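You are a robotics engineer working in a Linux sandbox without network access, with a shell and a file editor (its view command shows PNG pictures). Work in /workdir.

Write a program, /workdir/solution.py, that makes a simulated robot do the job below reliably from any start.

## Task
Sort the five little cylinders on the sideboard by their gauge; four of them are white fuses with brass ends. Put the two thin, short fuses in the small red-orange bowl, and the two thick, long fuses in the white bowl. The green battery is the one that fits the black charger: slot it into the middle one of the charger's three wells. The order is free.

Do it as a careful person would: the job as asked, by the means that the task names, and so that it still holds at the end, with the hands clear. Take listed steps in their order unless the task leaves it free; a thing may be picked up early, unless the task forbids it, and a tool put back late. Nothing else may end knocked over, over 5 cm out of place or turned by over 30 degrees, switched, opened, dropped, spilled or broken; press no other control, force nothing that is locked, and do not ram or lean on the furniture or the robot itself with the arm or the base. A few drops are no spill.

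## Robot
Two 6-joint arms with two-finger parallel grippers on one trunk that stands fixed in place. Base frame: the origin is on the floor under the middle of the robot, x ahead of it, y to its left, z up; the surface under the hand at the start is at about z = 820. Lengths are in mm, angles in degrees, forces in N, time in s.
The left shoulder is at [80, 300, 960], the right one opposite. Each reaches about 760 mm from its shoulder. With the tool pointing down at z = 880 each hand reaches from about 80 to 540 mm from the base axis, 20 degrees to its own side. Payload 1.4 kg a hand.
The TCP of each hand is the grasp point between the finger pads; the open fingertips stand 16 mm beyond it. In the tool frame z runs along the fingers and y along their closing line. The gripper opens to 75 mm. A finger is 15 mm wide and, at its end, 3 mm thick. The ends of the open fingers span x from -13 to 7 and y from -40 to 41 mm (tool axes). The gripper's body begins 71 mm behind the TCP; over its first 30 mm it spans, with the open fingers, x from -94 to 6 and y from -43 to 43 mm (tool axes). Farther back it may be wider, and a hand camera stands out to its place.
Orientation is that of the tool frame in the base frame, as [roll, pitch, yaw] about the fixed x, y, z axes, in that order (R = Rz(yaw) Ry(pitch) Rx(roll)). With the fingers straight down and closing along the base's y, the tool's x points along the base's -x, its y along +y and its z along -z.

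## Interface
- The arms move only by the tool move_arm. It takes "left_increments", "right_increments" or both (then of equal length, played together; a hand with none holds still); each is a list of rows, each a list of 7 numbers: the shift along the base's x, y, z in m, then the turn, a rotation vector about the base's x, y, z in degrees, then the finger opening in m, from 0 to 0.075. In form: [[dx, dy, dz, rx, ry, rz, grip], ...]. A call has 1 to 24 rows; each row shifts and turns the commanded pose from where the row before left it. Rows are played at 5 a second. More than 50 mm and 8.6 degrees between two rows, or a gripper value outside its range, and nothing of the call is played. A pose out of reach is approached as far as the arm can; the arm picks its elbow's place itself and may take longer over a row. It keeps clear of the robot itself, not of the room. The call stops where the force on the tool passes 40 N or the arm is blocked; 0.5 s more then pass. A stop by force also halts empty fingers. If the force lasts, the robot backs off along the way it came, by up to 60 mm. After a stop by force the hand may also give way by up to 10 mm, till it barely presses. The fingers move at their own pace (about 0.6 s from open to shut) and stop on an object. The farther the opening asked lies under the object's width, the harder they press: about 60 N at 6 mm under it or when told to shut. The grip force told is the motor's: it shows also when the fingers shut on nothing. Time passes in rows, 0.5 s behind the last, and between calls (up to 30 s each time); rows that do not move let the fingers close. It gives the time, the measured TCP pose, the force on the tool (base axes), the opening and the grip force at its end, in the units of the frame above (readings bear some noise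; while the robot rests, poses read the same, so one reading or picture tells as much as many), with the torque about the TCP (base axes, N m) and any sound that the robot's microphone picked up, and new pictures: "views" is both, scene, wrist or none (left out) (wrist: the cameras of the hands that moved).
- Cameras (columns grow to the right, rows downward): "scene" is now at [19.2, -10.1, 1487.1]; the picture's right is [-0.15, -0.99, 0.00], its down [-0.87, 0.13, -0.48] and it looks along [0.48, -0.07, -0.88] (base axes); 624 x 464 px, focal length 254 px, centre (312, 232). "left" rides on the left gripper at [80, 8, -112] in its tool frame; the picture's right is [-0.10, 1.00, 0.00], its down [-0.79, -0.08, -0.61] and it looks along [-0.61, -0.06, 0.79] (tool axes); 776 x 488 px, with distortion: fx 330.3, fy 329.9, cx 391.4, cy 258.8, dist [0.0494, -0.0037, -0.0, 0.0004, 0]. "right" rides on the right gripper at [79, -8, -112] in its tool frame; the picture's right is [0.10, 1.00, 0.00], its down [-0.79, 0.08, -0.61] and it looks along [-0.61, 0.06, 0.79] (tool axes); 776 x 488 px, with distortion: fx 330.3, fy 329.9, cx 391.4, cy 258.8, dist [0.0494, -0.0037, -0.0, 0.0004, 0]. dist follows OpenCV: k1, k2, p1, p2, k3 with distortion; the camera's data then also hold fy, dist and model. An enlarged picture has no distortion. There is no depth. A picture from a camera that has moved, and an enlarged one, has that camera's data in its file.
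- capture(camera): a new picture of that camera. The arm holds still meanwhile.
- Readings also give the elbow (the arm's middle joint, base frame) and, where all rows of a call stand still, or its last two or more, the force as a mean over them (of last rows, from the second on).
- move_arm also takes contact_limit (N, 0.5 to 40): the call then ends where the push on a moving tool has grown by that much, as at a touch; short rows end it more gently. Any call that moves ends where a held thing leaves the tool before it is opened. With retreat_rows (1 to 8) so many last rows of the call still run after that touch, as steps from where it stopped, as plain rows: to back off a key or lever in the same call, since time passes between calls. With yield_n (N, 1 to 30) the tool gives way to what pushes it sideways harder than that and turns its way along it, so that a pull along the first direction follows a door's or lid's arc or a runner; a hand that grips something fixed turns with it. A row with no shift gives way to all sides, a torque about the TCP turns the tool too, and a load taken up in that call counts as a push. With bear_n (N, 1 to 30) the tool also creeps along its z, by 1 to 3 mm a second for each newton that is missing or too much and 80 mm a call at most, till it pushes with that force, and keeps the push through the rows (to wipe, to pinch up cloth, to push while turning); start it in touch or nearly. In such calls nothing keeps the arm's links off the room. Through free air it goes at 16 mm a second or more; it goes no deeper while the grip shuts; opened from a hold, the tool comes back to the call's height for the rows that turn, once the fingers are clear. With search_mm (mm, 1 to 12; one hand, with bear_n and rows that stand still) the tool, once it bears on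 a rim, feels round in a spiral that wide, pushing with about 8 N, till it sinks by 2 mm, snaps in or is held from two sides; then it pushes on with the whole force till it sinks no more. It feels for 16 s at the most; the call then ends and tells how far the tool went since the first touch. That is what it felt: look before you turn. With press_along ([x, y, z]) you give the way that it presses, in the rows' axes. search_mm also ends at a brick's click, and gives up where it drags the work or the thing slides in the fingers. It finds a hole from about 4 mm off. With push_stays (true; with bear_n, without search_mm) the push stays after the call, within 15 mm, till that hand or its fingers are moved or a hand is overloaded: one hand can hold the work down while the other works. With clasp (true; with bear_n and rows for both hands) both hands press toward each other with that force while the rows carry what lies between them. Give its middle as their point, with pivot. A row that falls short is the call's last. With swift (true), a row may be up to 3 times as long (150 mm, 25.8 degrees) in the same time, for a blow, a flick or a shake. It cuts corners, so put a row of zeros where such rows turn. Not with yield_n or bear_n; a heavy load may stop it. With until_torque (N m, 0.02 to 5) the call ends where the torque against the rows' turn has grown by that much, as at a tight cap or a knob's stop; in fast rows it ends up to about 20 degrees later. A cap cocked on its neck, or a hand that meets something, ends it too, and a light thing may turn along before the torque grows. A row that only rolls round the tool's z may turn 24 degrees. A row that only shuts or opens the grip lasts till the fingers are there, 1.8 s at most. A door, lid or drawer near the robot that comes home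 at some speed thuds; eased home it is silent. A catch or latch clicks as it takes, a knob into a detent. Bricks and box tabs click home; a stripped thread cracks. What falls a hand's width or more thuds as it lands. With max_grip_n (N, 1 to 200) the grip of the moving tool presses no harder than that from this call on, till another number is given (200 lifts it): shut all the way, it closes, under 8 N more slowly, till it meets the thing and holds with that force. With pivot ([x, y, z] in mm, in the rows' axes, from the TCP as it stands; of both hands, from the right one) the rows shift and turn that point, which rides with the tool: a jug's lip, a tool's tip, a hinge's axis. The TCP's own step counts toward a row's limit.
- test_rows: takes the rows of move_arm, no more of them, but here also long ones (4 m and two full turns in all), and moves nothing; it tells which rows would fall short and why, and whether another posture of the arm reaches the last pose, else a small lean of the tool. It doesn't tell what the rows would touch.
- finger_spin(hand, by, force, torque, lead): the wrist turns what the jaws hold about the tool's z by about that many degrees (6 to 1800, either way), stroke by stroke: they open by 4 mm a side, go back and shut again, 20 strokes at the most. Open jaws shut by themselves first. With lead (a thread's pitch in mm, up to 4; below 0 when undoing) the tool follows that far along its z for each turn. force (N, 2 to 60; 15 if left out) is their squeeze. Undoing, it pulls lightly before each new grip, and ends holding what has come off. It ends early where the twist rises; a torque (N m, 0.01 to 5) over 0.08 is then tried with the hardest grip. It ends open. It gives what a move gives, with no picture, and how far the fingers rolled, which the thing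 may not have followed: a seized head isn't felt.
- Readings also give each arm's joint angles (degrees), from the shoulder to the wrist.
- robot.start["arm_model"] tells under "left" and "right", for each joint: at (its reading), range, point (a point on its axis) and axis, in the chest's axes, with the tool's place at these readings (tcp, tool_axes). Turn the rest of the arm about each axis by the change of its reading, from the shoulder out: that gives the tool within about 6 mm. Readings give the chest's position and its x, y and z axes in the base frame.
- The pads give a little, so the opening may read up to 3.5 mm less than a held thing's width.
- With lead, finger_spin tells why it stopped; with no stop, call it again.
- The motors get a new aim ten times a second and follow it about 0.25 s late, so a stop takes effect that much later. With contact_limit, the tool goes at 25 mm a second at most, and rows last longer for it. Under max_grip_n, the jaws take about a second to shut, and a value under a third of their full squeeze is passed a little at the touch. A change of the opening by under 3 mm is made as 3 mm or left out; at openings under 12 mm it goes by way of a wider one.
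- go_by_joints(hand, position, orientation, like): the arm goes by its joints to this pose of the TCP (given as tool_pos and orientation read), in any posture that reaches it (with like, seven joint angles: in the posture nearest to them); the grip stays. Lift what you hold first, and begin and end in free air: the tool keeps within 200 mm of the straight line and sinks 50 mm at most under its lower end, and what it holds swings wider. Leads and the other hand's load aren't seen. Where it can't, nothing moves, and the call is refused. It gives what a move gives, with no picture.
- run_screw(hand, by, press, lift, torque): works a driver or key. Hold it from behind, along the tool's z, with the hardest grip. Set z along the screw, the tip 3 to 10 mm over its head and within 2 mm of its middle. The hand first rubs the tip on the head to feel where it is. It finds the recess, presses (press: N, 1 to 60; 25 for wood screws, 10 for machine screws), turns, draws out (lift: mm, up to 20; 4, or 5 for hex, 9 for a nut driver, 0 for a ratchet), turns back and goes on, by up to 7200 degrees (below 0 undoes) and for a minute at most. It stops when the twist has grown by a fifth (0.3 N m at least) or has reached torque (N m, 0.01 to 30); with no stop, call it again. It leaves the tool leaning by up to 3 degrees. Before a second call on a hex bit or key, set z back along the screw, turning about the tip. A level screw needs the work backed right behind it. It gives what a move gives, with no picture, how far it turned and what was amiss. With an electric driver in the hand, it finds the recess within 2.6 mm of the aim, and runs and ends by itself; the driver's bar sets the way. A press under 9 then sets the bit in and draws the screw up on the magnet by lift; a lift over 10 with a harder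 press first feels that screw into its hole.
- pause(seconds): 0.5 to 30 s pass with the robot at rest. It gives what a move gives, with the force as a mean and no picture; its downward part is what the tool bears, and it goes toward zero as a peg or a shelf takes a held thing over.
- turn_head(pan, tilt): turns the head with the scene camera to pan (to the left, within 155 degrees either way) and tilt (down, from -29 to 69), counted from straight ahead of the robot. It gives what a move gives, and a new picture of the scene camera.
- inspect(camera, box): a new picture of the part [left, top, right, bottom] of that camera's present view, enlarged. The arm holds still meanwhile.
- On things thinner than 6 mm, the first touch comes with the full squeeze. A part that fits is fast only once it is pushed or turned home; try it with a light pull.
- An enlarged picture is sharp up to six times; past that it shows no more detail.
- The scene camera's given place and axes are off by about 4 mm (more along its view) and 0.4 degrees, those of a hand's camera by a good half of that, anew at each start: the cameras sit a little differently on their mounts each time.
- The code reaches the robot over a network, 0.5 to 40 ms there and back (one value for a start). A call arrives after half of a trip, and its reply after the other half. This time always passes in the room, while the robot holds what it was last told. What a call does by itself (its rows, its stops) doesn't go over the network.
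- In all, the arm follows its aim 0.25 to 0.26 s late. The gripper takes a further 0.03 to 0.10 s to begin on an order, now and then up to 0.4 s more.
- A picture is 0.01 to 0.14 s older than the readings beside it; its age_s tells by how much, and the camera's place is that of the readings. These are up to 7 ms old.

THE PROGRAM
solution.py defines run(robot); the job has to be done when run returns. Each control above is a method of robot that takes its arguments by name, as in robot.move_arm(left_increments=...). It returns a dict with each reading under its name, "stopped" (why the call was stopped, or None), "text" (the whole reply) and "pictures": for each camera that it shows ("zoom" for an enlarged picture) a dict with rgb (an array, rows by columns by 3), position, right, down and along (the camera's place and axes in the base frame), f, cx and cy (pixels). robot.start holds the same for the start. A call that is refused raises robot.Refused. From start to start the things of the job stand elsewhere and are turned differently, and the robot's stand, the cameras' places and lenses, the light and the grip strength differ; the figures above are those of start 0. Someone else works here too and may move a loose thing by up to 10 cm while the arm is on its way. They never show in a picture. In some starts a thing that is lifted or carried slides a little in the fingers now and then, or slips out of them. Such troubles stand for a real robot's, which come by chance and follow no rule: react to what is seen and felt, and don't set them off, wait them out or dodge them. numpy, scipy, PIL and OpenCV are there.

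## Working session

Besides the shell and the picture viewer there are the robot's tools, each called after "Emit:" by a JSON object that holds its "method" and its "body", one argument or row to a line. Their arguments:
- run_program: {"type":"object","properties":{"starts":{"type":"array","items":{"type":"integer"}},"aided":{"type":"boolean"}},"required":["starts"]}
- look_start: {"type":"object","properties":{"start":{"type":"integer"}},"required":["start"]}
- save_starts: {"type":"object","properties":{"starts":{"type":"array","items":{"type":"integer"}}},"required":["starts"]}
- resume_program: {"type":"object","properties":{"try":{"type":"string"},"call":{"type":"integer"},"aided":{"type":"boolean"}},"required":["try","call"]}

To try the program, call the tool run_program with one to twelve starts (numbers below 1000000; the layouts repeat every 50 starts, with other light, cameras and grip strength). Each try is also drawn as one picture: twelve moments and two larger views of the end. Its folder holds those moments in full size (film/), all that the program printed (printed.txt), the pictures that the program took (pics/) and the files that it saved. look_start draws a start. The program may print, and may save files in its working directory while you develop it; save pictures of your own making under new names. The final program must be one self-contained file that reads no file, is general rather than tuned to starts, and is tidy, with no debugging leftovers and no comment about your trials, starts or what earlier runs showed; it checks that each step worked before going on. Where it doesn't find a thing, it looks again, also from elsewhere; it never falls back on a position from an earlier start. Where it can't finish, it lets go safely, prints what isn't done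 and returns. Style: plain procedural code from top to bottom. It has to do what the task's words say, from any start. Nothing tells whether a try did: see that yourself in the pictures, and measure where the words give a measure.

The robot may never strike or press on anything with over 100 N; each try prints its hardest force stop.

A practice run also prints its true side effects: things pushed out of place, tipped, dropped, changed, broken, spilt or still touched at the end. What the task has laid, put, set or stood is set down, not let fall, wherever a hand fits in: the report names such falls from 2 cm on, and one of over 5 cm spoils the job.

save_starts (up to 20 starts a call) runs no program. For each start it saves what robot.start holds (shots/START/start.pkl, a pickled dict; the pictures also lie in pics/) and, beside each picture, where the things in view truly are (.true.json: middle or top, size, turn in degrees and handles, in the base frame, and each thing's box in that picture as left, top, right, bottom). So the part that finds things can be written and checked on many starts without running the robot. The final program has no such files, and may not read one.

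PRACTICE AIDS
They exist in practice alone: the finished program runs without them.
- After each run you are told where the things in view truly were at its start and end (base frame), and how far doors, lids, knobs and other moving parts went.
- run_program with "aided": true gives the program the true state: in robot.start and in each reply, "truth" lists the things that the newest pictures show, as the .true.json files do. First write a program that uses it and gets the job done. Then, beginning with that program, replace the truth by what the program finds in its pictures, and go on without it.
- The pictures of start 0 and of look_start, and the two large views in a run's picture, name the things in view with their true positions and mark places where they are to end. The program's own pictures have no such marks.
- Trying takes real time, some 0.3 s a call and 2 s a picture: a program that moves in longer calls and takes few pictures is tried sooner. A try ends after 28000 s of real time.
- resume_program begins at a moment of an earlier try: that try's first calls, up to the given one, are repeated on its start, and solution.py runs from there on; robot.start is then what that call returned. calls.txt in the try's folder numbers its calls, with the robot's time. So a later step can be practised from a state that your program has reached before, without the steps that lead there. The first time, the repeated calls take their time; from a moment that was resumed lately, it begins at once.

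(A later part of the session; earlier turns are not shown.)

View /workdir/m.png

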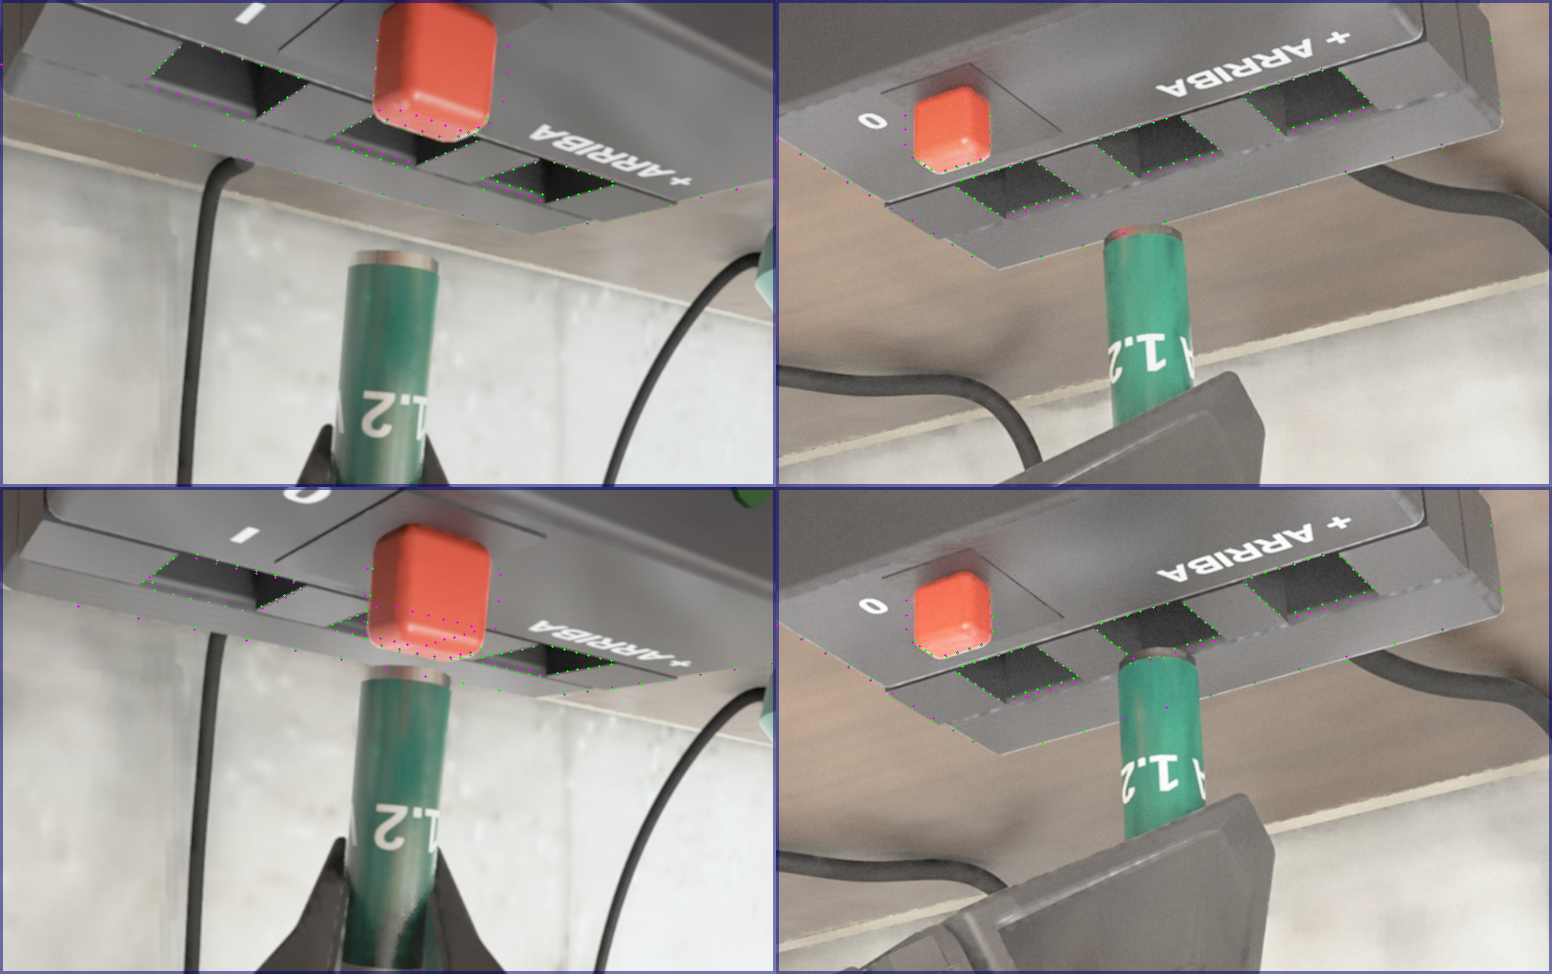

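```bash
cd /workdir && ls -la . src runs && cat mk.sh && cat src/a_head.py src/b_vision.py
```

```text
.:
total 177984
drwxr-xr-x  7 agent agent      4096 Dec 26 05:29 .
drwxr-xr-x 22 root  root       4096 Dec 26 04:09 ..
-rw-r--r--  1 agent agent     44230 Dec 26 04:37 cal.pkl
-rw-r--r--  1 agent agent 166697423 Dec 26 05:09 cal2.pkl
-rw-r--r--  1 agent agent       359 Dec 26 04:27 chk.py
-rw-r--r--  1 agent agent      3829 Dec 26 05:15 devtail.py
-rw-r--r--  1 agent agent      2277 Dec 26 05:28 dv.py
-rw-r--r--  1 agent agent      2923 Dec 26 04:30 exp2.py
-rw-r--r--  1 agent agent      3010 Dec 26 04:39 exp3.py
-rw-r--r--  1 agent agent      4532 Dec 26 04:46 exp4.py
-rw-r--r--  1 agent agent      1603 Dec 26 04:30 kin.py
-rw-r--r--  1 agent agent      1137 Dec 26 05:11 l0.txt
-rw-r--r--  1 agent agent      1130 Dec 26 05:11 l1.txt
-rw-r--r--  1 agent agent      1843 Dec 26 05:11 lay.py
-rw-r--r--  1 agent agent   1853995 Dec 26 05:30 m.png
-rw-r--r--  1 agent agent   1809370 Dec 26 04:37 m0.png
-rw-r--r--  1 agent agent   2079096 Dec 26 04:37 m1.png
-rw-r--r--  1 agent agent   1976162 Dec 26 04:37 m11.png
-rw-r--r--  1 agent agent   4331270 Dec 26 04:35 m2.png
-rw-r--r--  1 agent agent   1908813 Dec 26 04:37 m8.png
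-rwxr-xr-x  1 agent agent       223 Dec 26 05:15 mk.sh
-rw-r--r--  1 agent agent       642 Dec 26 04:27 mont.py
drwxr-xr-x  2 agent agent      4096 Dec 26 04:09 pics
-rw-r--r--  1 agent agent       948 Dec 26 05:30 q.py
drwxr-xr-x 11 agent agent      4096 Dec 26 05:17 runs
drwxr-xr-x 32 agent agent      4096 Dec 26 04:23 shots
-rw-r--r--  1 agent agent     61459 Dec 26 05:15 solution.py
drwxr-xr-x  2 agent agent      4096 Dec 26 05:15 src
-rw-r--r--  1 agent agent   1359402 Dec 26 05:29 ss.pkl
drwxr-xr-x  3 agent agent      4096 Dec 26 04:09 start0
-rw-r--r--  1 agent agent       510 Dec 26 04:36 t1.py
-rw-r--r--  1 agent agent      3167 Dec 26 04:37 t2.py
-rw-r--r--  1 agent agent      1323 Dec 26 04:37 t3.py
-rw-r--r--  1 agent agent       652 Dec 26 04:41 t4.py
-rw-r--r--  1 agent agent       925 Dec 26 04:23 tab.py
-rw-r--r--  1 agent agent       859 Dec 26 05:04 tv.py
-rw-r--r--  1 agent agent      3559 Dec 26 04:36 vis.py

runs:
total 44
drwxr-xr-x 11 agent agent 4096 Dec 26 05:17 .
drwxr-xr-x  7 agent agent 4096 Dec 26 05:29 ..
drwxr-xr-x  3 agent agent 4096 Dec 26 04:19 002_start1
drwxr-xr-x  4 agent agent 4096 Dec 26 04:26 004_start0
drwxr-xr-x  4 agent agent 4096 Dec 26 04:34 005_start0
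drwxr-xr-x  4 agent agent 4096 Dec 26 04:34 005_start1
drwxr-xr-x  4 agent agent 4096 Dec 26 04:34 005_start11
drwxr-xr-x  4 agent agent 4096 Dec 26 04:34 005_start8
drwxr-xr-x  4 agent agent 4096 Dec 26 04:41 006_start0
drwxr-xr-x  4 agent agent 4096 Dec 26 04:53 007_start0
drwxr-xr-x  4 agent agent 4096 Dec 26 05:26 008_start0

src:
total 80
drwxr-xr-x 2 agent agent  4096 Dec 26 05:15 .
drwxr-xr-x 7 agent agent  4096 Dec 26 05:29 ..
-rw-r--r-- 1 agent agent  5182 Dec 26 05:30 a_head.py
-rw-r--r-- 1 agent agent 14993 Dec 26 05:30 b_vision.py
-rw-r--r-- 1 agent agent  4819 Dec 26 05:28 c_arm.py
-rw-r--r-- 1 agent agent 13154 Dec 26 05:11 d_plan.py
-rw-r--r-- 1 agent agent 12693 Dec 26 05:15 e_move.py
-rw-r--r-- 1 agent agent  7987 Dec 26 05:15 f_job.py
#!/bin/bash
cd /workdir
if [ "$1" = final ]; then cat src/[a-f]_*.py > solution.py; else cat src/[a-f]_*.py devtail.py $1 > solution.py; fi
python3 -c "import ast;ast.parse(open('solution.py').read())" && wc -l solution.py
"""Sort four fuses into two bowls and stand a battery in the middle well of a charger.

The head camera maps the sideboard. Each arm learns from its hand camera how its true pose
differs from its readings. Then one cylinder after the other is moved, with a fresh map before
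each step. Lengths are in mm, angles in degrees.

A thing is a dict with its kind, its place c and its direction a:
  thin, thick, battery   c is the middle, a the axis (of the battery: toward its plus end)
  red, white (bowls)     c is the middle of the foot
  charger                c is the mouth of the middle well, a points from its front to its back
"""
import cv2
import numpy as np
from scipy.ndimage import gaussian_filter1d, map_coordinates
from scipy.optimize import least_squares, minimize
from scipy.spatial.transform import Rotation

TABLE = 820.0
UP = np.array([0.0, 0.0, 1.0])
TUBES = {'thin': (7.0, 25.0), 'thick': (10.25, 38.0), 'battery': (7.0, 25.0)}  # radius, half length
CAPS = {'thin': 11.5, 'thick': 17.5}
SLEEVE = (-23.0, 22.0)  # the battery's green stretch
BOWLS = {'red': (50.0, 43.0), 'white': (66.0, 65.0)}  # radius, height
KNEE = (0.81, 0.32)  # where a bowl's dish meets its wall, as parts of radius and height
GOAL = {'thin': 'red', 'thick': 'white', 'battery': 'charger'}
NAMES = {'thin': 'thin fuse', 'thick': 'thick fuse', 'battery': 'battery',
         'red': 'red bowl', 'white': 'white bowl', 'charger': 'charger'}
WANTED = {'thin': 2, 'thick': 2, 'battery': 1}
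CHARGER_TOP = TABLE + 36
CHARGER_BOX = np.array([[-50.0, -55, -36], [30, 55, 0]])  # from the middle well's mouth
SWITCH_BOX = np.array([[-43.0, -26, 2], [-33, -14, 12]])
WELL_HALF, WELL_PITCH, WELL_DEPTH = 9.0, 30.0, 24.0

SIDE = {'left': -1, 'right': 1}
OTHER = {'left': 'right', 'right': 'left'}
DOWN = np.diag([-1.0, 1.0, -1.0])
UPPER_ARM, FOREARM, FOREARM_OFFSET, WRIST = 264.0, 245.0, 60.0, 74.0
TOOL = np.array([44.07, 0.0, 166.25])
JOINT_LOW = np.array([-140.0, -34, 20, -86, 8, -116])
JOINT_HIGH = np.array([140.0, 110, 140, 86, 172, 116])
# An arm's errors: six joint offsets, the shift of its base, the shift and turn of its camera.
ERROR_SPREAD = np.array([2.5] * 6 + [9.0] * 3 + [1.3] * 3 + [0.2] * 3)
# A finger's side view in the tool's x and z.
FINGER = np.array([[7.0, -71], [7, 16], [1, 16], [-13, 0], [-50, -38], [-94, -62], [-94, -71]])
PALM = np.array([[-94.0, -43, -101], [6, 43, -71]])
CAMERA_BOX = np.array([[76.0, -21, -138], [102, 21, -112]])
CARRY_HEIGHT = TABLE + 85


# ---------------------------------------------------------------- geometry

def unit(v):
    v = np.asarray(v, float)
    return v / np.maximum(np.linalg.norm(v, axis=-1, keepdims=True), 1e-9)


def spin(vector):
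    """The rotation matrices of rotation vectors."""
    return Rotation.from_rotvec(np.array(vector, float), degrees=True).as_matrix()


def spin_of(R):
    return Rotation.from_matrix(R).as_rotvec(degrees=True)


def about(axis, angle):
    """The rotations about the base axis 0, 1 or 2."""
    return spin(np.multiply.outer(angle, np.eye(3)[axis]))


def heading(angle):
    angle = np.radians(angle)
    return np.stack([np.cos(angle), np.sin(angle), 0 * angle], -1)


def bearing(v):
    return np.degrees(np.arctan2(v[..., 1], v[..., 0]))


def grid(*values):
    return [g.ravel().astype(float) for g in np.meshgrid(*values, indexing='ij')]


def soften(r, scale):
    """Residuals in which outliers count for little."""
    return np.sign(r) * scale * np.sqrt(np.log1p((r / scale) ** 2))


def thing(kind, c, a=UP):
    return {'kind': kind, 'c': np.array(c, float), 'a': unit(a)}


def shoulder(hand):
    return np.array([60.0, -300.0 * SIDE[hand], 960.0])


def tool_frame(azimuth, tilt, roll=0.0):
    """Fingers down, tilted outward along the azimuth, rolled about themselves."""
    return about(2, azimuth) @ about(1, -tilt) @ DOWN @ about(2, roll)


def forward(hand, q):
    s = SIDE[hand]
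    R = about(2, s * q[0])
    p = shoulder(hand) + R @ [20, 0, 0]
    for angle, link in zip(q[1:4], ([0, 0, UPPER_ARM], [-FOREARM_OFFSET, 0, FOREARM], [0, 0, WRIST])):
        R = R @ about(1, angle)
        p = p + R @ link
    R = R @ about(1, -180) @ about(0, -s * (q[4] - 90)) @ about(2, -s * q[5]) @ DOWN
    return p + R @ TOOL, R


def inverse(hand, p, R):
    """The joint angles for one or many poses; out of reach the elbow comes out straight."""
    s = SIDE[hand]
    w = p - R @ TOOL - shoulder(hand)
    azimuth = bearing(w)
    M = about(2, -azimuth) @ R @ DOWN
    total = np.arctan2(M[..., 0, 2], M[..., 2, 2]) + np.pi
    r = np.hypot(w[..., 0], w[..., 1]) - 20 - WRIST * np.sin(total)
    z = w[..., 2] - WRIST * np.cos(total)
    fore = np.hypot(FOREARM, FOREARM_OFFSET)
    bend = np.arccos(np.clip((r * r + z * z - UPPER_ARM ** 2 - fore ** 2) / (2 * UPPER_ARM * fore), -1, 1))
    lift = np.arctan2(r, z) - np.arctan2(fore * np.sin(bend), UPPER_ARM + fore * np.cos(bend))
    elbow = bend + np.arctan2(FOREARM_OFFSET, FOREARM)
    swing = np.pi / 2 + s * np.arcsin(np.clip(M[..., 1, 2], -1, 1))
    roll = -s * np.arctan2(M[..., 1, 0], M[..., 1, 1])
    return np.degrees(np.stack([s * np.radians(azimuth), lift, elbow, total - lift - elbow, swing, roll], -1))


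# ---------------------------------------------------------------- pictures

def view_of(picture):
    """A picture without distortion, with its camera's pose and a mask of what can be trusted."""
    rgb, f = picture['rgb'], picture['f']
    clear = np.full(rgb.shape[:2], 255, np.uint8)
    if 'dist' in picture:
        plain = np.array([[f, 0, picture['cx']], [0, f, picture['cy']], [0, 0, 1]])
        lens = plain.copy()
        lens[1, 1] = picture['fy']
        rgb, clear = (cv2.undistort(m, lens, np.array(picture['dist'], float), None, plain) for m in (rgb, clear))
    clear = cv2.erode(clear // 255, np.ones((7, 7), np.uint8), borderValue=0)
    u, _, v = np.linalg.svd(np.column_stack([picture['right'], picture['down'], picture['along']]))
    return {'rgb': rgb, 'clear': clear, 'tints': {}, 'p': np.array(picture['position'], float), 'R': u @ v,
            'f': f, 'centre': np.array([picture['cx'], picture['cy']]) - 0.5}


def project(view, P):
    d = (P - view['p']) @ view['R']
    return view['centre'] + view['f'] * d[..., :2] / np.maximum(d[..., 2:], 1)


def on_plane(view, pixels, z):
    flat = (pixels - view['centre']) / view['f']
    d = np.concatenate([flat, np.ones(flat.shape[:-1] + (1,))], -1) @ view['R'].T
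    return view['p'] + d * (z - view['p'][2]) / np.minimum(d[..., 2:], -1e-3)


def sample(image, pixels, order=1, mode='nearest'):
    return map_coordinates(image, [pixels[..., 1], pixels[..., 0]], order=order, mode=mode)


def visible(view, P):
    return sample(view['clear'], project(view, P), 0, 'constant') > 0


def hide(view, P):
    """Take the convex body with the corners P out of what the view is trusted for."""
    hull = cv2.convexHull(np.clip(project(view, P), -5000, 5000).astype(np.int32))
    cv2.fillConvexPoly(view['clear'], hull, 0)
    cv2.polylines(view['clear'], [hull], True, 0, int(view['f'] / 35))


def tint(view, name):
    """A map of how much each pixel has of a colour; a clear edge is a step of about one."""
    if name not in view['tints']:
        r, g, b = cv2.split(cv2.GaussianBlur(view['rgb'].astype(np.float32), (0, 0), 0.8))
        top = np.maximum(np.maximum(r, g), b) + 40
        if name == 'brass':
            m = np.clip(10 * (np.minimum(g, r) - b - 0.33 * np.maximum(r - b, 0)) / top - 0.3, 0, 1)
        elif name == 'green':
            m = np.clip((g - r) / top / 0.3, 0, 1) * (g > b - 5)
        elif name == 'red':
            m = np.clip((r - g - 0.17 * top) / 45, 0, 1)
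        elif name == 'light':
            m = 1.5 * np.log(np.minimum(np.minimum(r, g), b) + 60)
        elif name == 'dark':
            m = -2 * np.log(top)
        else:
            m = 4 * (b - r) / top - 0.6 * np.log(top)
        view['tints'][name] = m.astype(np.float32)
    return view['tints'][name]


def tube_outline(eye, t, start, end, ends, count):
    """The outline of a stretch of a cylinder: its points, their tangents and their outward normals.

    Of the two ends, 'face' counts the end face in, 'band' only the mantle, None leaves the end out.
    """
    c, a, radius = t['c'], t['a'], TUBES[t['kind']][0]
    toward = eye - c - a * ((eye - c) @ a)
    grazing = np.arccos(min(radius / max(np.linalg.norm(toward), 1), 0.99))
    toward = unit(toward)
    across = np.cross(a, toward)
    along = np.linspace(start, end, count + 2)[1:-1, None]
    P, T, N = [], [], []
    for angle in (grazing, -grazing):
        out = np.cos(angle) * toward + np.sin(angle) * across
        P.append(c + a * along + radius * out)
        T.append(np.tile(a, (count, 1)))
        N.append(np.tile(out, (count, 1)))
    for place, axial, how in ((start, -a, ends[0]), (end, a, ends[1])):
        if how:
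            far_rim = how == 'face' and (eye - c - a * place) @ axial > 0
            angle = np.linspace(-0.9, 0.9, 6)[:, None] + np.pi * far_rim
            out = np.cos(angle) * toward + np.sin(angle) * across
            P.append(c + a * place + radius * out)
            T.append(np.cos(angle) * across - np.sin(angle) * toward)
            N.append(unit(axial + out * far_rim))
    return np.vstack(P), np.vstack(T), np.vstack(N)


def well_outline(y):
    N = np.repeat(heading(np.arange(0.0, 360, 90)), 6, 0)
    T = np.cross(UP, N)
    return [0, y, 0] + WELL_HALF * (N + np.tile(np.linspace(-0.75, 0.75, 6), 4)[:, None] * T), T, N


def box_outline(eye, box, rounding, count):
    """The outline of a box with rounded edges, without its foot, in the box's own axes."""
    middle, half = box.mean(0), np.ptp(box, axis=0) / 2 - rounding
    faces = np.vstack([heading(np.arange(0.0, 360, 90)), UP])
    P, T, N = [], [], []
    for i, j in ((0, 1), (1, 2), (2, 3), (3, 0), (0, 4), (1, 4), (2, 4), (3, 4)):
        edge = middle + half * (faces[i] + faces[j])
        if ((eye - edge) @ faces[i]) * ((eye - edge) @ faces[j]) < 0:
            along = np.cross(faces[i], faces[j])
            out = unit(np.cross(along, eye - edge))
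            out *= np.sign(out @ (faces[i] + faces[j]))
            steps = np.linspace(-0.8, 0.8, count if j == 4 else 3)[:, None]
            P.append(edge + rounding * out + steps * half * along)
            T.append(np.tile(along, (len(steps), 1)))
            N.append(np.tile(out, (len(steps), 1)))
    return [np.vstack(rows + [np.zeros((0, 3))]) for rows in (P, T, N)]


def charger_axes(charger):
    return np.column_stack([charger['a'], np.cross(UP, charger['a']), UP])


def outline(eye, t):
    """The parts of a thing's outline as seen from eye: (tint inside, points, tangents, normals)."""
    kind = t['kind']
    if kind in CAPS:
        half = TUBES[kind][1]
        body = half - CAPS[kind]
        return [('brass', *tube_outline(eye, t, -half, -body, ('face', 'band'), 5)),
                ('brass', *tube_outline(eye, t, body, half, ('band', 'face'), 5)),
                ('light', *tube_outline(eye, t, -body, body, (None, None), 6))]
    if kind == 'battery':
        sunk = t['a'][2] > 0.9 and t.get('in_well')
        start = CHARGER_TOP + 3 - t['c'][2] if sunk else SLEEVE[0]
        return [('green', *tube_outline(eye, t, start, SLEEVE[1], (None if sunk else 'band', 'band'), 16))]
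    if kind in BOWLS:
        radius, height = BOWLS[kind]
        N = heading(bearing(t['c'] - eye) + np.arange(-180.0, 180, 5))
        P = t['c'] + height * UP + radius * N
        if kind == 'red':
            knee = t['c'] + KNEE[1] * height * UP + KNEE[0] * radius * N
            wall = np.cross(np.cross(UP, N), P - knee)
            P = np.where(np.sum((eye - P) * wall, 1, keepdims=True) > 0, knee, P)
        thirds = np.array_split(np.arange(len(P)), 3)
        return [('red' if kind == 'red' else 'light', P[i], np.cross(UP, N[i]), N[i]) for i in thirds]
    axes = charger_axes(t)
    eye = (eye - t['c']) @ axes
    parts = [('dark', *well_outline(y)) for y in (-WELL_PITCH, 0, WELL_PITCH)]
    parts += [('slate', *box_outline(eye, CHARGER_BOX, 1.0, 10)), ('red', *box_outline(eye, SWITCH_BOX, 1.5, 4))]
    return [(name, t['c'] + P @ axes.T, T @ axes.T, N @ axes.T) for name, P, T, N in parts if len(P)]


def likeness(view, t, shifts=np.zeros((1, 3))):
    """How well the picture shows the thing's outline, from 0 to 1, for each shift of the thing."""
    margin = 3.0 if t['kind'] in BOWLS else 2.0
    logs = []
    for name, P, _, N in outline(view['p'], t):
        P = P + shifts[:, None]
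        image = tint(view, name)
        step = sample(image, project(view, P - margin * N)) - sample(image, project(view, P + margin * N))
        seen = visible(view, P)
        mean = np.sum(np.clip(step / 0.6, -0.5, 1) * seen, 1) / np.maximum(seen.sum(1), 0.5 * seen.shape[1])
        logs.append(np.log(np.maximum(mean, 0.2 if name == 'light' and t['kind'] in CAPS else 0.02)))
    return np.exp(np.mean(logs, 0))


def edges(view, t, reach):
    """The picture's edges within reach (mm) of the thing's outline: points, pixels, pixel normals."""
    found = []
    reach = max(2.0, np.ceil(reach * view['f'] / np.linalg.norm(t['c'] - view['p'])))
    offsets = np.arange(-reach - 3, reach + 3.1, 0.5)
    for name, P, T, N in outline(view['p'], t):
        pixel = project(view, P)
        tangent = unit(project(view, P + 0.1 * T) - pixel)
        normal = tangent[:, ::-1] * [1, -1]
        normal *= np.sign(np.sum(normal * (project(view, P + 0.1 * N) - pixel), 1))[:, None]
        line = pixel[:, None] + normal[:, None] * offsets[:, None]
        profile = sum(sample(tint(view, name), line + k * tangent[:, None]) for k in (-1, 0, 1)) / 3
        fall = -8 * gaussian_filter1d(profile, 2, axis=1, order=1)
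        peak = (fall >= np.roll(fall, 1, 1)) & (fall >= np.roll(fall, -1, 1))
        merit = (fall * peak * np.exp(-0.5 * (offsets / reach) ** 2))[:, 6:-6]
        i, k = np.arange(len(P)), np.argmax(merit, 1) + 6
        before, top, after = fall[i, k - 1], fall[i, k], fall[i, k + 1]
        offset = offsets[k] + 0.25 * (before - after) / np.minimum(before - 2 * top + after, -1e-9)
        good = (merit.max(1) > 0.15) & visible(view, P)
        found.append((P[good], (pixel + normal * offset[:, None])[good], normal[good]))
    return [np.vstack(column) for column in zip(*found)]


def misfit(view, P, pixels, normals, tolerance, swell=0.0):
    """How far the points lie off their edges, which blur has shifted outward by swell pixels.

    It counts in about pixels, and little beyond the tolerance (mm).
    """
    scale = np.linalg.norm(P - view['p'], axis=1) / view['f']
    off = np.sum((project(view, P) - pixels) * normals, 1) + swell
    return soften(off * scale, tolerance) / np.hypot(scale, 0.3)


def refine(views, t, freedom, reaches=(3, 1.5, 1), axes=np.eye(3)):
    """Fit a thing to the pictures' edges; freedom is its leeway in shift and turn along the axes."""
    def motion(x):
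        return axes @ (x[:6] * freedom)[:3], spin(axes @ (x[:6] * freedom)[3:])

    def residuals(x):
        shift, turn = motion(x)
        return np.concatenate([x] + [0.5 * misfit(view, t['c'] + shift + P @ turn.T, pixels, normals, reach / 2, swell)
                                     for swell, (view, P, pixels, normals) in zip(x[6:], matches)])

    x = np.zeros(6 + len(views))
    shift, turn = motion(x)
    for reach in reaches:
        matches = []
        for view in views:
            P, pixels, normals = edges(view, dict(t, c=t['c'] + shift, a=turn @ t['a']), reach)
            matches.append((view, (P - t['c'] - shift) @ turn, pixels, normals))
        x = least_squares(residuals, x, ftol=1e-4).x
        shift, turn = motion(x)
    t = dict(t, c=t['c'] + shift, a=turn @ t['a'])
    return dict(t, score=max(likeness(view, t)[0] for view in views))


def level_shifts(span, step):
    steps = np.arange(-span, span + 0.01, step)
    return np.column_stack(grid(steps, steps, [0]))


def search(view, t, shifts, turns=(0,)):
    """The best of the given shifts and level turns of a thing."""
    best = dict(t, score=-1)
    for turn in turns:
        turned = dict(t, a=about(2, turn) @ t['a'])
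        scores = likeness(view, turned, shifts)
        if scores.max() > best['score']:
            best = dict(turned, c=t['c'] + shifts[np.argmax(scores)], score=scores.max())
    return best


def patches(view, mask, z, smallest, largest, step):
    """For each patch of a mask with a fitting area (mm2), places all over it on the plane z."""
    count, labels, stats, middles = cv2.connectedComponentsWithStats(mask.astype(np.uint8) & view['clear'])
    for i in range(1, count):
        middle = on_plane(view, middles[i], z)
        area = stats[i, cv2.CC_STAT_AREA] * (np.linalg.norm(middle - view['p']) / view['f']) ** 2
        if smallest < area < largest and 250 < middle[0] < 850 and abs(middle[1]) < 650:
            places = on_plane(view, np.argwhere(labels == i)[:, ::-1].astype(float), z)
            places[:, :2] = np.round(places[:, :2] / step) * step
            yield np.unique(places.round(1), axis=0)


def candidates(view, t, places, anchor, turns):
    """For each level turn, the best pose of the thing that has its point anchor at one of the places."""
    middle = places.mean(0)
    for turn in turns:
        R = about(2, turn)
        yield search(view, dict(t, c=middle - R @ anchor, a=R @ t['a']), places - middle)


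def axis_points(t, count=9):
    radius, half = TUBES[t['kind']]
    return t['c'] + np.linspace(radius - half, half - radius, count)[:, None] * t['a']


def overlap(one, other):
    if one['kind'] not in TUBES or other['kind'] not in TUBES:
        return one['kind'] == other['kind']
    gap = np.linalg.norm((axis_points(one)[:, None] - axis_points(other))[..., :2], axis=-1).min()
    return gap < 0.7 * (TUBES[one['kind']][0] + TUBES[other['kind']][0])


def confirm(view, guesses, freedom, least):
    """Refine the better guesses and keep those that stand the test."""
    found = []
    for guess in sorted(guesses, key=lambda t: -t['score'])[:60]:
        if guess['score'] > 0.6 * least and not any(overlap(guess, t) for t in found):
            t = refine([view], guess, freedom, (4, 2, 1))
            if t['score'] > least:
                found.append(t)
    return found


def find_fuses(view, floor=TABLE, freedom=(10, 10, 0.1, 0.1, 0.1, 20), least=0.55):
    guesses = []
    for kind, cap in CAPS.items():
        radius, half = TUBES[kind]
        mask = cv2.GaussianBlur(tint(view, 'brass'), (0, 0), 1.5) > 0.4
        for places in patches(view, mask, floor + radius, 0.4 * radius * cap, 9 * radius * cap, 2.5):
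            guesses += candidates(view, thing(kind, UP, [1, 0, 0]), places, [half - cap / 2, 0, 0], range(0, 360, 10))
    return confirm(view, guesses, freedom, least)


def find_battery(view):
    mask = cv2.GaussianBlur(tint(view, 'green'), (0, 0), 1.5) > 0.4
    found = []
    for height, axis, turns in ((25, UP, [0]), (7, [1, 0, 0], range(0, 180, 10))):
        guesses = []
        for places in patches(view, mask, TABLE + height, 80, 1500, 2):
            guesses += candidates(view, thing('battery', UP, axis), places, np.zeros(3), turns)
        found += confirm(view, guesses, (10, 10, 0.1, 0.1, 0.1, 20), 0.55)
    return found


def find_bowls(view):
    light = tint(view, 'light')
    masks = {'red': cv2.GaussianBlur(tint(view, 'red'), (0, 0), 0.02 * view['f']) > 0.3,
             'white': cv2.GaussianBlur(light, (0, 0), 3) > np.percentile(light, 99) - 0.8}
    guesses = []
    for kind, (_, height) in BOWLS.items():
        for places in patches(view, masks[kind], TABLE + height, 2500, 1e6, 3):
            guesses += candidates(view, thing(kind, UP), places, height * UP, [0])
    return confirm(view, guesses, (10, 10, 0.1, 0.1, 0.1, 0.1), 0.45)


def find_charger(view):
    switch = SWITCH_BOX.mean(0)
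    guesses = []
    for places in patches(view, tint(view, 'red') > 0.5, CHARGER_TOP + switch[2], 60, 400, 2):
        guesses += candidates(view, thing('charger', UP, [1, 0, 0]), places, switch, range(0, 360, 5))
    return confirm(view, guesses, (10, 10, 0.1, 0.1, 0.1, 10), 0.5)
```

```bash
cd /workdir && cat src/c_arm.py src/d_plan.py
```

```text
# ---------------------------------------------------------------- the arms' true poses

def reading(reply, hand):
    R = Rotation.from_euler('xyz', reply[hand + '_orientation'], degrees=True).as_matrix()
    return np.array(reply[hand + '_tool_pos'], float), R, np.delete(np.array(reply[hand + '_joint angles'], float), 2)


def true_pose(hand, error, read):
    p, R, q = read
    (p0, R0), (p1, R1) = forward(hand, q), forward(hand, q + error[:6])
    return p + p1 - p0 + error[6:9], R1 @ R0.T @ R


def camera_pose(hand, error, read, mount):
    p, R = true_pose(hand, error, read)
    return {'p': p + R @ (mount[0] + error[9:12]), 'R': R @ spin(error[12:]) @ mount[1]}


def finger_points(opening, side, profile=FINGER):
    """Points on the inner and the outer face of a finger, in the tool's axes."""
    x, z = profile.T
    thickness = np.interp(z, [-63, 0, 16], [25, 7, 3])
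    return np.vstack([np.column_stack([x, side * (opening / 2 + 0 * z + y), z]) for y in (0, thickness)])


def hand_view(picture, reply, hand, error):
    """The view of a hand's camera at its true pose, with the fingers masked."""
    view = view_of(picture)
    read = reading(reply, hand)
    view.update(read=read, mount=(read[1].T @ (view['p'] - read[0]), read[1].T @ view['R']), whole=view['clear'].copy())
    opening = reply[hand + '_gripper_width']
    for part in (finger_points(opening, -1), finger_points(opening, 1), np.column_stack(grid(*PALM.T))):
        hide(view, read[0] + part @ read[1].T)
    view.update(camera_pose(hand, error, read, view['mount']))
    return view


def nudged(view, x, pivot):
    turn = spin(x[3:])
    return dict(view, p=pivot + turn @ (view['p'] - pivot) + x[:3], R=turn @ view['R'])


def aim_roughly(view, things, pivot):
    """Turn and shift a view until the coloured spots of the map fall on those of its picture."""
    spots = {}
    for t in things:
        if t['kind'] in CAPS:
            cap = (TUBES[t['kind']][1] - CAPS[t['kind']] / 2) * t['a']
            spots.setdefault('brass', []).extend([t['c'] + cap, t['c'] - cap])
        elif t['kind'] == 'battery':
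            spots['green'] = [t['c']]
        elif t['kind'] == 'charger':
            spots['red'] = [t['c'] + charger_axes(t) @ SWITCH_BOX.mean(0)]

    def cost(x):
        moved = nudged(view, x, pivot)
        hits = sum(sample(maps[name], project(moved, np.array(spots[name])), 1, 'constant').sum() for name in spots)
        return 1e-4 * x[:3] @ x[:3] + 1e-4 * x[3:] @ x[3:] - hits

    turns = np.arange(-7.5, 8, 2.5)
    starts = np.column_stack(grid([0], [0], [0], turns, turns, turns))
    for blur, keep in ((14, 4), (7, 1)):
        maps = {name: cv2.GaussianBlur(tint(view, name), (0, 0), blur)
                - cv2.GaussianBlur(tint(view, name), (0, 0), 2.5 * blur) for name in spots}
        starts = [minimize(cost, x, method='Powell', options={'xtol': 0.05, 'ftol': 1e-3}).x
                  for x in sorted(starts, key=cost)[:keep]]
    return nudged(view, starts[0], pivot)


def aim_finely(view, things, pivot, spread, reaches, start=np.zeros(6)):
    """Turn and shift a view until the things' outlines lie on its edges; gives it with those edges."""
    things = [t for t in things if (t['c'] - view['p']) @ view['R'][:, 2] > 60]
    x, match = start / spread, None
    for reach in reaches if things else ():
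        moved = nudged(view, x * spread, pivot)
        match = [np.vstack(column) for column in zip(*[edges(moved, t, reach) for t in things])]
        x = least_squares(lambda y: np.r_[y, 0.5 * misfit(nudged(view, y * spread, pivot), *match, reach / 2)],
                          x, ftol=1e-4).x
    return nudged(view, x * spread, pivot), match


def sighting(view, things):
    """The edges by which a hand's view is tied to the map, or None where it shows too little."""
    pivot = view['read'][0]
    view, _ = aim_finely(aim_roughly(view, things, pivot), things, pivot, np.repeat([5.0, 2.0], 3), (6, 4, 2))
    seen = [t for t in things if likeness(view, t)[0] > 0.5]
    if len(seen) < 2:
        return None
    view, match = aim_finely(view, seen, pivot, np.repeat([5.0, 2.0], 3), (2, 1))
    return {key: view[key] for key in ('read', 'mount', 'f', 'centre')}, match


def fit_error(hand, error, sightings):
    """The arm's errors that best explain all its sightings, and each sighting's misfit in pixels."""
    def misfits(x, tolerance):
        return [misfit(dict(view, **camera_pose(hand, x * ERROR_SPREAD, view['read'], view['mount'])), *match, tolerance)
                for view, match in sightings]

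    x = error / ERROR_SPREAD
    for tolerance in (20.0, 1.5):
        x = least_squares(lambda y: np.r_[y, 0.15 * np.concatenate(misfits(y, tolerance))], x, ftol=1e-5).x
    return x * ERROR_SPREAD, [np.median(np.abs(m)) for m in misfits(x, 20.0)]


# ---------------------------------------------------------------- planning

def box_distance(excess):
    return np.linalg.norm(np.maximum(excess, 0), axis=-1) + np.minimum(excess.max(-1), 0)


def distance(P, t):
    """How far the points P are from a thing, below zero within it."""
    d = P - t['c']
    if t['kind'] in TUBES:
        radius, half = TUBES[t['kind']]
        along = d @ t['a']
        across = np.linalg.norm(d - along[..., None] * t['a'], axis=-1)
        return box_distance(np.stack([across - radius, np.abs(along) - half], -1))
    if t['kind'] in BOWLS:
        radius, height = BOWLS[t['kind']]
        r, z = np.hypot(d[..., 0], d[..., 1]), d[..., 2]
        inside = np.array([[0, 4], [0.45 * radius, 4], [KNEE[0] * radius - 2.5, KNEE[1] * height + 1.5],
                           [radius - 3, height]])
        hollow = np.min([(z - z0) * dr - (r - r0) * dz
                         for (r0, z0), (dr, dz) in zip(inside, unit(np.diff(inside, axis=0)))], 0)
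        over = np.hypot(z - height, np.maximum(np.abs(r - radius + 1.5) - 1.5, 0))
        return np.where(z > height, over, np.maximum(hollow, r - radius))
    d = d @ charger_axes(t)
    body, switch = (box_distance(np.maximum(low - d, d - high)) for low, high in (CHARGER_BOX, SWITCH_BOX))
    return np.minimum(body, switch - 3)


def gripper_points(opening):
    corners = np.vstack([FINGER, FINGER[:1]])
    profile = np.vstack([np.linspace(a, b, int(np.linalg.norm(b - a) / 7) + 1, endpoint=False)
                         for a, b in zip(corners, corners[1:])])
    bracket = np.vstack([np.linspace([8, y, -90], [76, y, -120], 8) for y in (-20, 0, 20)])
    boxes = [np.column_stack(grid(*np.linspace(low, high, n).T)) for (low, high), n in ((PALM, 3), (CAMERA_BOX, 2))]
    return np.vstack([finger_points(opening, -1, profile), finger_points(opening, 1, profile), bracket] + boxes)


def surface_points(t):
    radius, half = TUBES[t['kind']]
    across = unit(np.cross(t['a'], np.eye(3)[np.argmin(np.abs(t['a']))]))
    ring = spin(np.outer(np.arange(0, 360, 36), t['a'])) @ across * radius
    return (t['c'] + np.linspace(-half, half, 9)[:, None, None] * t['a'] + ring).reshape(-1, 3)


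def clearance(P, things, limit=25.0):
    """For each cloud of points, its distance from the things."""
    least = np.full(P.shape[:-2], limit)
    for t in things if P.size else ():
        if distance(P.reshape(-1, 3)[::7], t).min() < limit + 40:
            least = np.minimum(least, distance(P, t).min(-1))
    return least


def gripper_clearance(p, R, opening, things):
    """For many poses, the room between the gripper and the things; the fingertips may touch the table."""
    points = gripper_points(opening)
    P = p[:, None] + points @ R.transpose(0, 2, 1)
    room = clearance(P, things)
    room = np.minimum(room, P[:, points[:, 2] < -25, 2].min(1) - TABLE - 3)
    return np.where(P[..., 2].min(1) < TABLE + 0.5, -1, room)


def joints_for(arm, p, R):
    """What the joints have to read for a true pose."""
    return inverse(arm['hand'], p - arm['error'][6:9], R) - arm['error'][:6]


def slack(arm, p, R):
    """How many degrees the joints have to spare in a true pose, below zero out of reach."""
    q = joints_for(arm, p, R)
    spare = np.minimum(q - JOINT_LOW, JOINT_HIGH - q)
    elbow = q[..., 2] + min(arm['error'][2], 0) - JOINT_LOW[2]
    return np.minimum(spare.min(-1), 0.4 * elbow)


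def tool_poses(held_c, held_a, c, a, closing):
    """The tool poses that put a cylinder, given in the tool's axes, at c along a, with the jaws along closing."""
    def axes(first, second):
        first, second = np.broadcast_arrays(first, second)
        third = unit(np.cross(first, second))
        return np.stack([first, np.cross(third, first), third], -1)

    R = axes(a, closing) @ np.swapaxes(axes(held_a, np.eye(3)[1]), -1, -2)
    return c - (R @ held_c[..., None])[..., 0], R


def level_closing(a, lean):
    """The jaws' line for a lying cylinder whose direction a is the tool's x, leaning about it."""
    lean = np.radians(lean)[..., None]
    return np.cross(a, UP) * np.cos(lean) + UP * np.sin(lean)


def in_tool(t, p, R):
    return dict(t, c=(t['c'] - p) @ R, a=t['a'] @ R)


def in_base(t, p, R):
    return dict(t, c=p + R @ t['c'], a=R @ t['a'])


def standing(t):
    return abs(t['a'][2]) > 0.7


def ranked(arm, p, R, opening, things, cost, least_room):
    """The poses that the arm reaches with room to spare, the best first: (index, cost)."""
    spare = slack(arm, p, R)
    index = np.flatnonzero(spare > 3)
    room = gripper_clearance(p[index], R[index], opening, things)
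    cost = cost[index] + 0.12 * np.maximum(9 - room, 0) ** 2 + 0.06 * np.maximum(10 - spare[index], 0) ** 2
    return [(index[i], cost[i]) for i in np.argsort(cost) if room[i] > least_room]


def grasps(arm, t, things):
    """The ways in which an arm can take a cylinder, the best first."""
    radius = TUBES[t['kind']][0]
    others = [u for u in things if u is not t]
    outward = bearing(t['c'] - shoulder(arm['hand']))
    found = []
    for gap, price in ((11, 0), (6, 2), (3.5, 6)):
        opening = 2 * (radius + gap)
        if standing(t):
            tilt, swing = grid(range(25, 61, 5), range(-60, 61, 15))
            R = tool_frame(outward + swing, tilt)
            p = t['c'] + 16 * UP - R @ [0, 0, 4]
            cost, key = 0.03 * np.abs(swing), tilt
            directions = np.tile(UP, (len(p), 1))
        else:
            flip, pitch, lean, offset = grid((-1, 1), range(-30, 56, 5), range(-20, 21, 5), (-16, -8, 0, 8, 16))
            directions = flip[:, None] * t['a']
            pitched = np.stack([np.cos(np.radians(pitch)), 0 * pitch, -np.sin(np.radians(pitch))], -1)
            p, R = tool_poses(np.array([0.5, 0, 8.5]), pitched, t['c'] + offset[:, None] * directions,
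                              directions, level_closing(directions, lean))
            tips = np.vstack([finger_points(opening, side, FINGER[1:3]) for side in (-1, 1)])
            raised = np.cross(directions, R[..., 1]) * -1
            lowest = p[:, 2] + (tips @ R[:, 2].T).min(0)
            p = p + raised * ((t['c'][2] - radius + 1.5 - lowest) / raised[:, 2])[:, None]
            grip = -np.einsum('nij,kj,ni->nk', R, tips, raised).min(1) - np.sum((p - t['c']) * raised, 1)
            cost = (0.04 * np.abs(pitch - 10) + 0.08 * np.abs(lean) + 0.15 * np.abs(offset)
                    + np.maximum(5.5 - grip, 0) ** 2 + 100 * (grip < 2) + 100 * (np.abs(offset) > 1.2 * radius))
            key = pitch
            if t['kind'] == 'battery':
                upright = (pitch == -30) & (flip == -1) & (offset == -16) & (grip >= 2)
                cost, key = cost - 100 * upright, key - 100 * upright
        keep = np.flatnonzero(cost < 50)
        for i, total in ranked(arm, p[keep], R[keep], opening, others, cost[keep] + price, 1.5):
            i = keep[i]
            held = in_tool(dict(t, a=t['a'] if t['kind'] == 'battery' else directions[i]), p[i], R[i])
            found.append({'hand': arm['hand'], 'thing': t, 'p': p[i], 'R': R[i], 'opening': opening,
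                          'held': held, 'cost': total, 'key': key[i]})
    best = {}
    for grasp in sorted(found, key=lambda g: g['cost']):
        best.setdefault(grasp['key'], grasp)
    return list(best.values())


def release_opening(held):
    return 2 * TUBES[held['kind']][0] + 8


def best_put(arm, held, c, a, closing, things, cost, least_room=1.5):
    p, R = tool_poses(held['c'], held['a'], c, a, closing)
    for i, total in ranked(arm, p, R, release_opening(held), things, cost, least_room):
        return {'p': p[i], 'R': R[i], 'cost': total, 'thing': in_base(held, p[i], R[i])}
    return None


def put_in_bowl(arm, held, bowl, things):
    """The pose that holds a fuse lowest in a bowl, beside what lies there."""
    radius = TUBES[held['kind']][0]
    outward = bearing(bowl['c'] - shoulder(arm['hand']))
    inside = [t for t in things if t['kind'] in TUBES and within(t, bowl)]
    turns = list(range(-105, 106, 15)) + [(bearing(t['a']) - outward + 90) % 180 - 90 for t in inside]
    turn, aside = grid(turns, np.arange(-4, 4.1) * 0.65 * radius if inside else np.array([-1, 0, 1]) * radius)
    a = -heading(outward + turn)
    c = bowl['c'] + np.cross(UP, a) * aside[:, None] + (radius + 4) * UP
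    body = surface_points(thing(held['kind'], np.zeros(3), [1, 0, 0])) @ about(2, bearing(a)).transpose(0, 2, 1)
    for _ in range(12):
        c[:, 2] += np.maximum(2 - clearance(c[:, None] + body, [bowl] + inside), 0)
    i, lean, extra = grid(range(len(c)), range(-30, 31, 10), (0, 4, 9))
    i = i.astype(int)
    cost = 0.35 * (c[i, 2] + extra - c[:, 2].min()) + 0.02 * np.abs(turn[i]) + 0.04 * np.abs(lean)
    keep = cost < 12
    i = i[keep]
    return best_put(arm, held, c[i] + extra[keep, None] * UP, a[i], level_closing(a[i], lean[keep]), things, cost[keep])


def put_in_well(arm, held, charger, things):
    """The pose that holds the battery deep in the middle well."""
    swing, short = grid(range(-40, 41, 5), (1, 3, 5, 7, 9))
    azimuth = bearing(charger['c'] - shoulder(arm['hand'])) + swing
    c = charger['c'] + (25 - WELL_DEPTH + short)[:, None] * UP
    p, R = tool_poses(held['c'], held['a'], c, UP, heading(azimuth + 90))
    lifted = slack(arm, p + (WELL_DEPTH + 8 - short)[:, None] * UP, R)
    cost = 0.04 * np.abs(swing) + 1.2 * short + 0.06 * np.maximum(10 - lifted, 0) ** 2
    keep = lifted > 2
    return best_put(arm, held, c[keep], UP, heading(azimuth[keep] + 90), things, cost[keep])


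def put_in_goal(arm, held, things):
    goal = first(things, GOAL[held['kind']])
    if goal is None:
        return None
    if held['kind'] != 'battery':
        return put_in_bowl(arm, held, goal, things)
    return put_in_well(arm, held, goal, things) if holds_upright(held) else None


def holds_upright(held):
    """Whether the battery is held so that the hand can stand it on its minus end."""
    return held['kind'] == 'battery' and held['a'][0] < -0.3 and held['a'][2] < -0.35 and held['c'] @ held['a'] < -8


def put_on_table(arm, held, spot, yaw, things):
    """The pose that sets a cylinder down on the table: standing if it is held so, else lying along yaw."""
    if holds_upright(held):
        swing, = grid(range(-45, 46, 15))
        closing = heading(bearing(spot - shoulder(arm['hand'])) + swing + 90)
        return best_put(arm, held, spot + 26 * UP, UP, closing, things, 0.03 * np.abs(swing), 4)
    flip, lean, extra = grid((-1, 1), range(-15, 16, 5), (1, 3))
    a = flip[:, None] * heading(yaw)
    c = spot + (TUBES[held['kind']][0] + extra)[:, None] * UP
    closing = level_closing(a * np.sign(held['a'][0]), lean)
    return best_put(arm, held, c, a, closing, things, 0.08 * np.abs(lean) + 0.3 * extra, 4)


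def first(things, kind):
    return next((t for t in things if t['kind'] == kind), None)


def within(t, goal):
    reach = BOWLS[goal['kind']][0] - 8 if goal['kind'] in BOWLS else 7
    return np.linalg.norm((t['c'] - goal['c'])[:2]) < reach


def direct_plan(arms, t, things):
    """The best grasp by which one arm takes a cylinder to its goal."""
    best = None
    goal = first(things, GOAL[t['kind']])
    others = [u for u in things if u is not t]
    for arm in arms:
        if np.linalg.norm((goal['c'] - shoulder(arm['hand']))[:2]) > 730:
            continue
        for grasp in grasps(arm, t, things):
            if best and grasp['cost'] + best['put_cost'] * 0.5 > best['cost']:
                break
            put = put_in_goal(arm, grasp['held'], others)
            if put and (best is None or grasp['cost'] + put['cost'] < best['cost']):
                best = dict(grasp, cost=grasp['cost'] + put['cost'], put_cost=put['cost'], relay=None)
    return best


def relay_plan(arms, t, things, spots):
    """The best grasp by which a cylinder gets to a free spot from where it can be taken to its goal."""
    others = [u for u in things if u is not t]
    goal = first(things, GOAL[t['kind']])
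    offers = sorted((g for arm in arms for g in grasps(arm, t, things)), key=lambda g: g['cost'])[:6]
    nearer = min(arms, key=lambda arm: np.linalg.norm(goal['c'] - shoulder(arm['hand'])))
    plans = []
    for spot in spots[:4]:
        outward = bearing(spot - shoulder(nearer['hand']))
        for turn in (0,) if standing(t) else (90, 60, -60) if t['kind'] == 'battery' else (0, 30, -30, 60, -60, 90):
            options = []
            for grasp in offers:
                arm = next(arm for arm in arms if arm['hand'] == grasp['hand'])
                put = put_on_table(arm, grasp['held'], spot, outward + turn, others)
                if put:
                    options.append((grasp['cost'] + put['cost'], grasp, put['thing']))
            if options:
                cost, grasp, laid = min(options, key=lambda option: option[0])
                onward = direct_plan(arms, laid, others + [laid])
                if onward:
                    plans.append(dict(grasp, cost=cost + onward['cost'] + 4, relay=(spot, outward + turn)))
        if plans:
            break
    return min(plans, key=lambda plan: plan['cost'], default=None)
```

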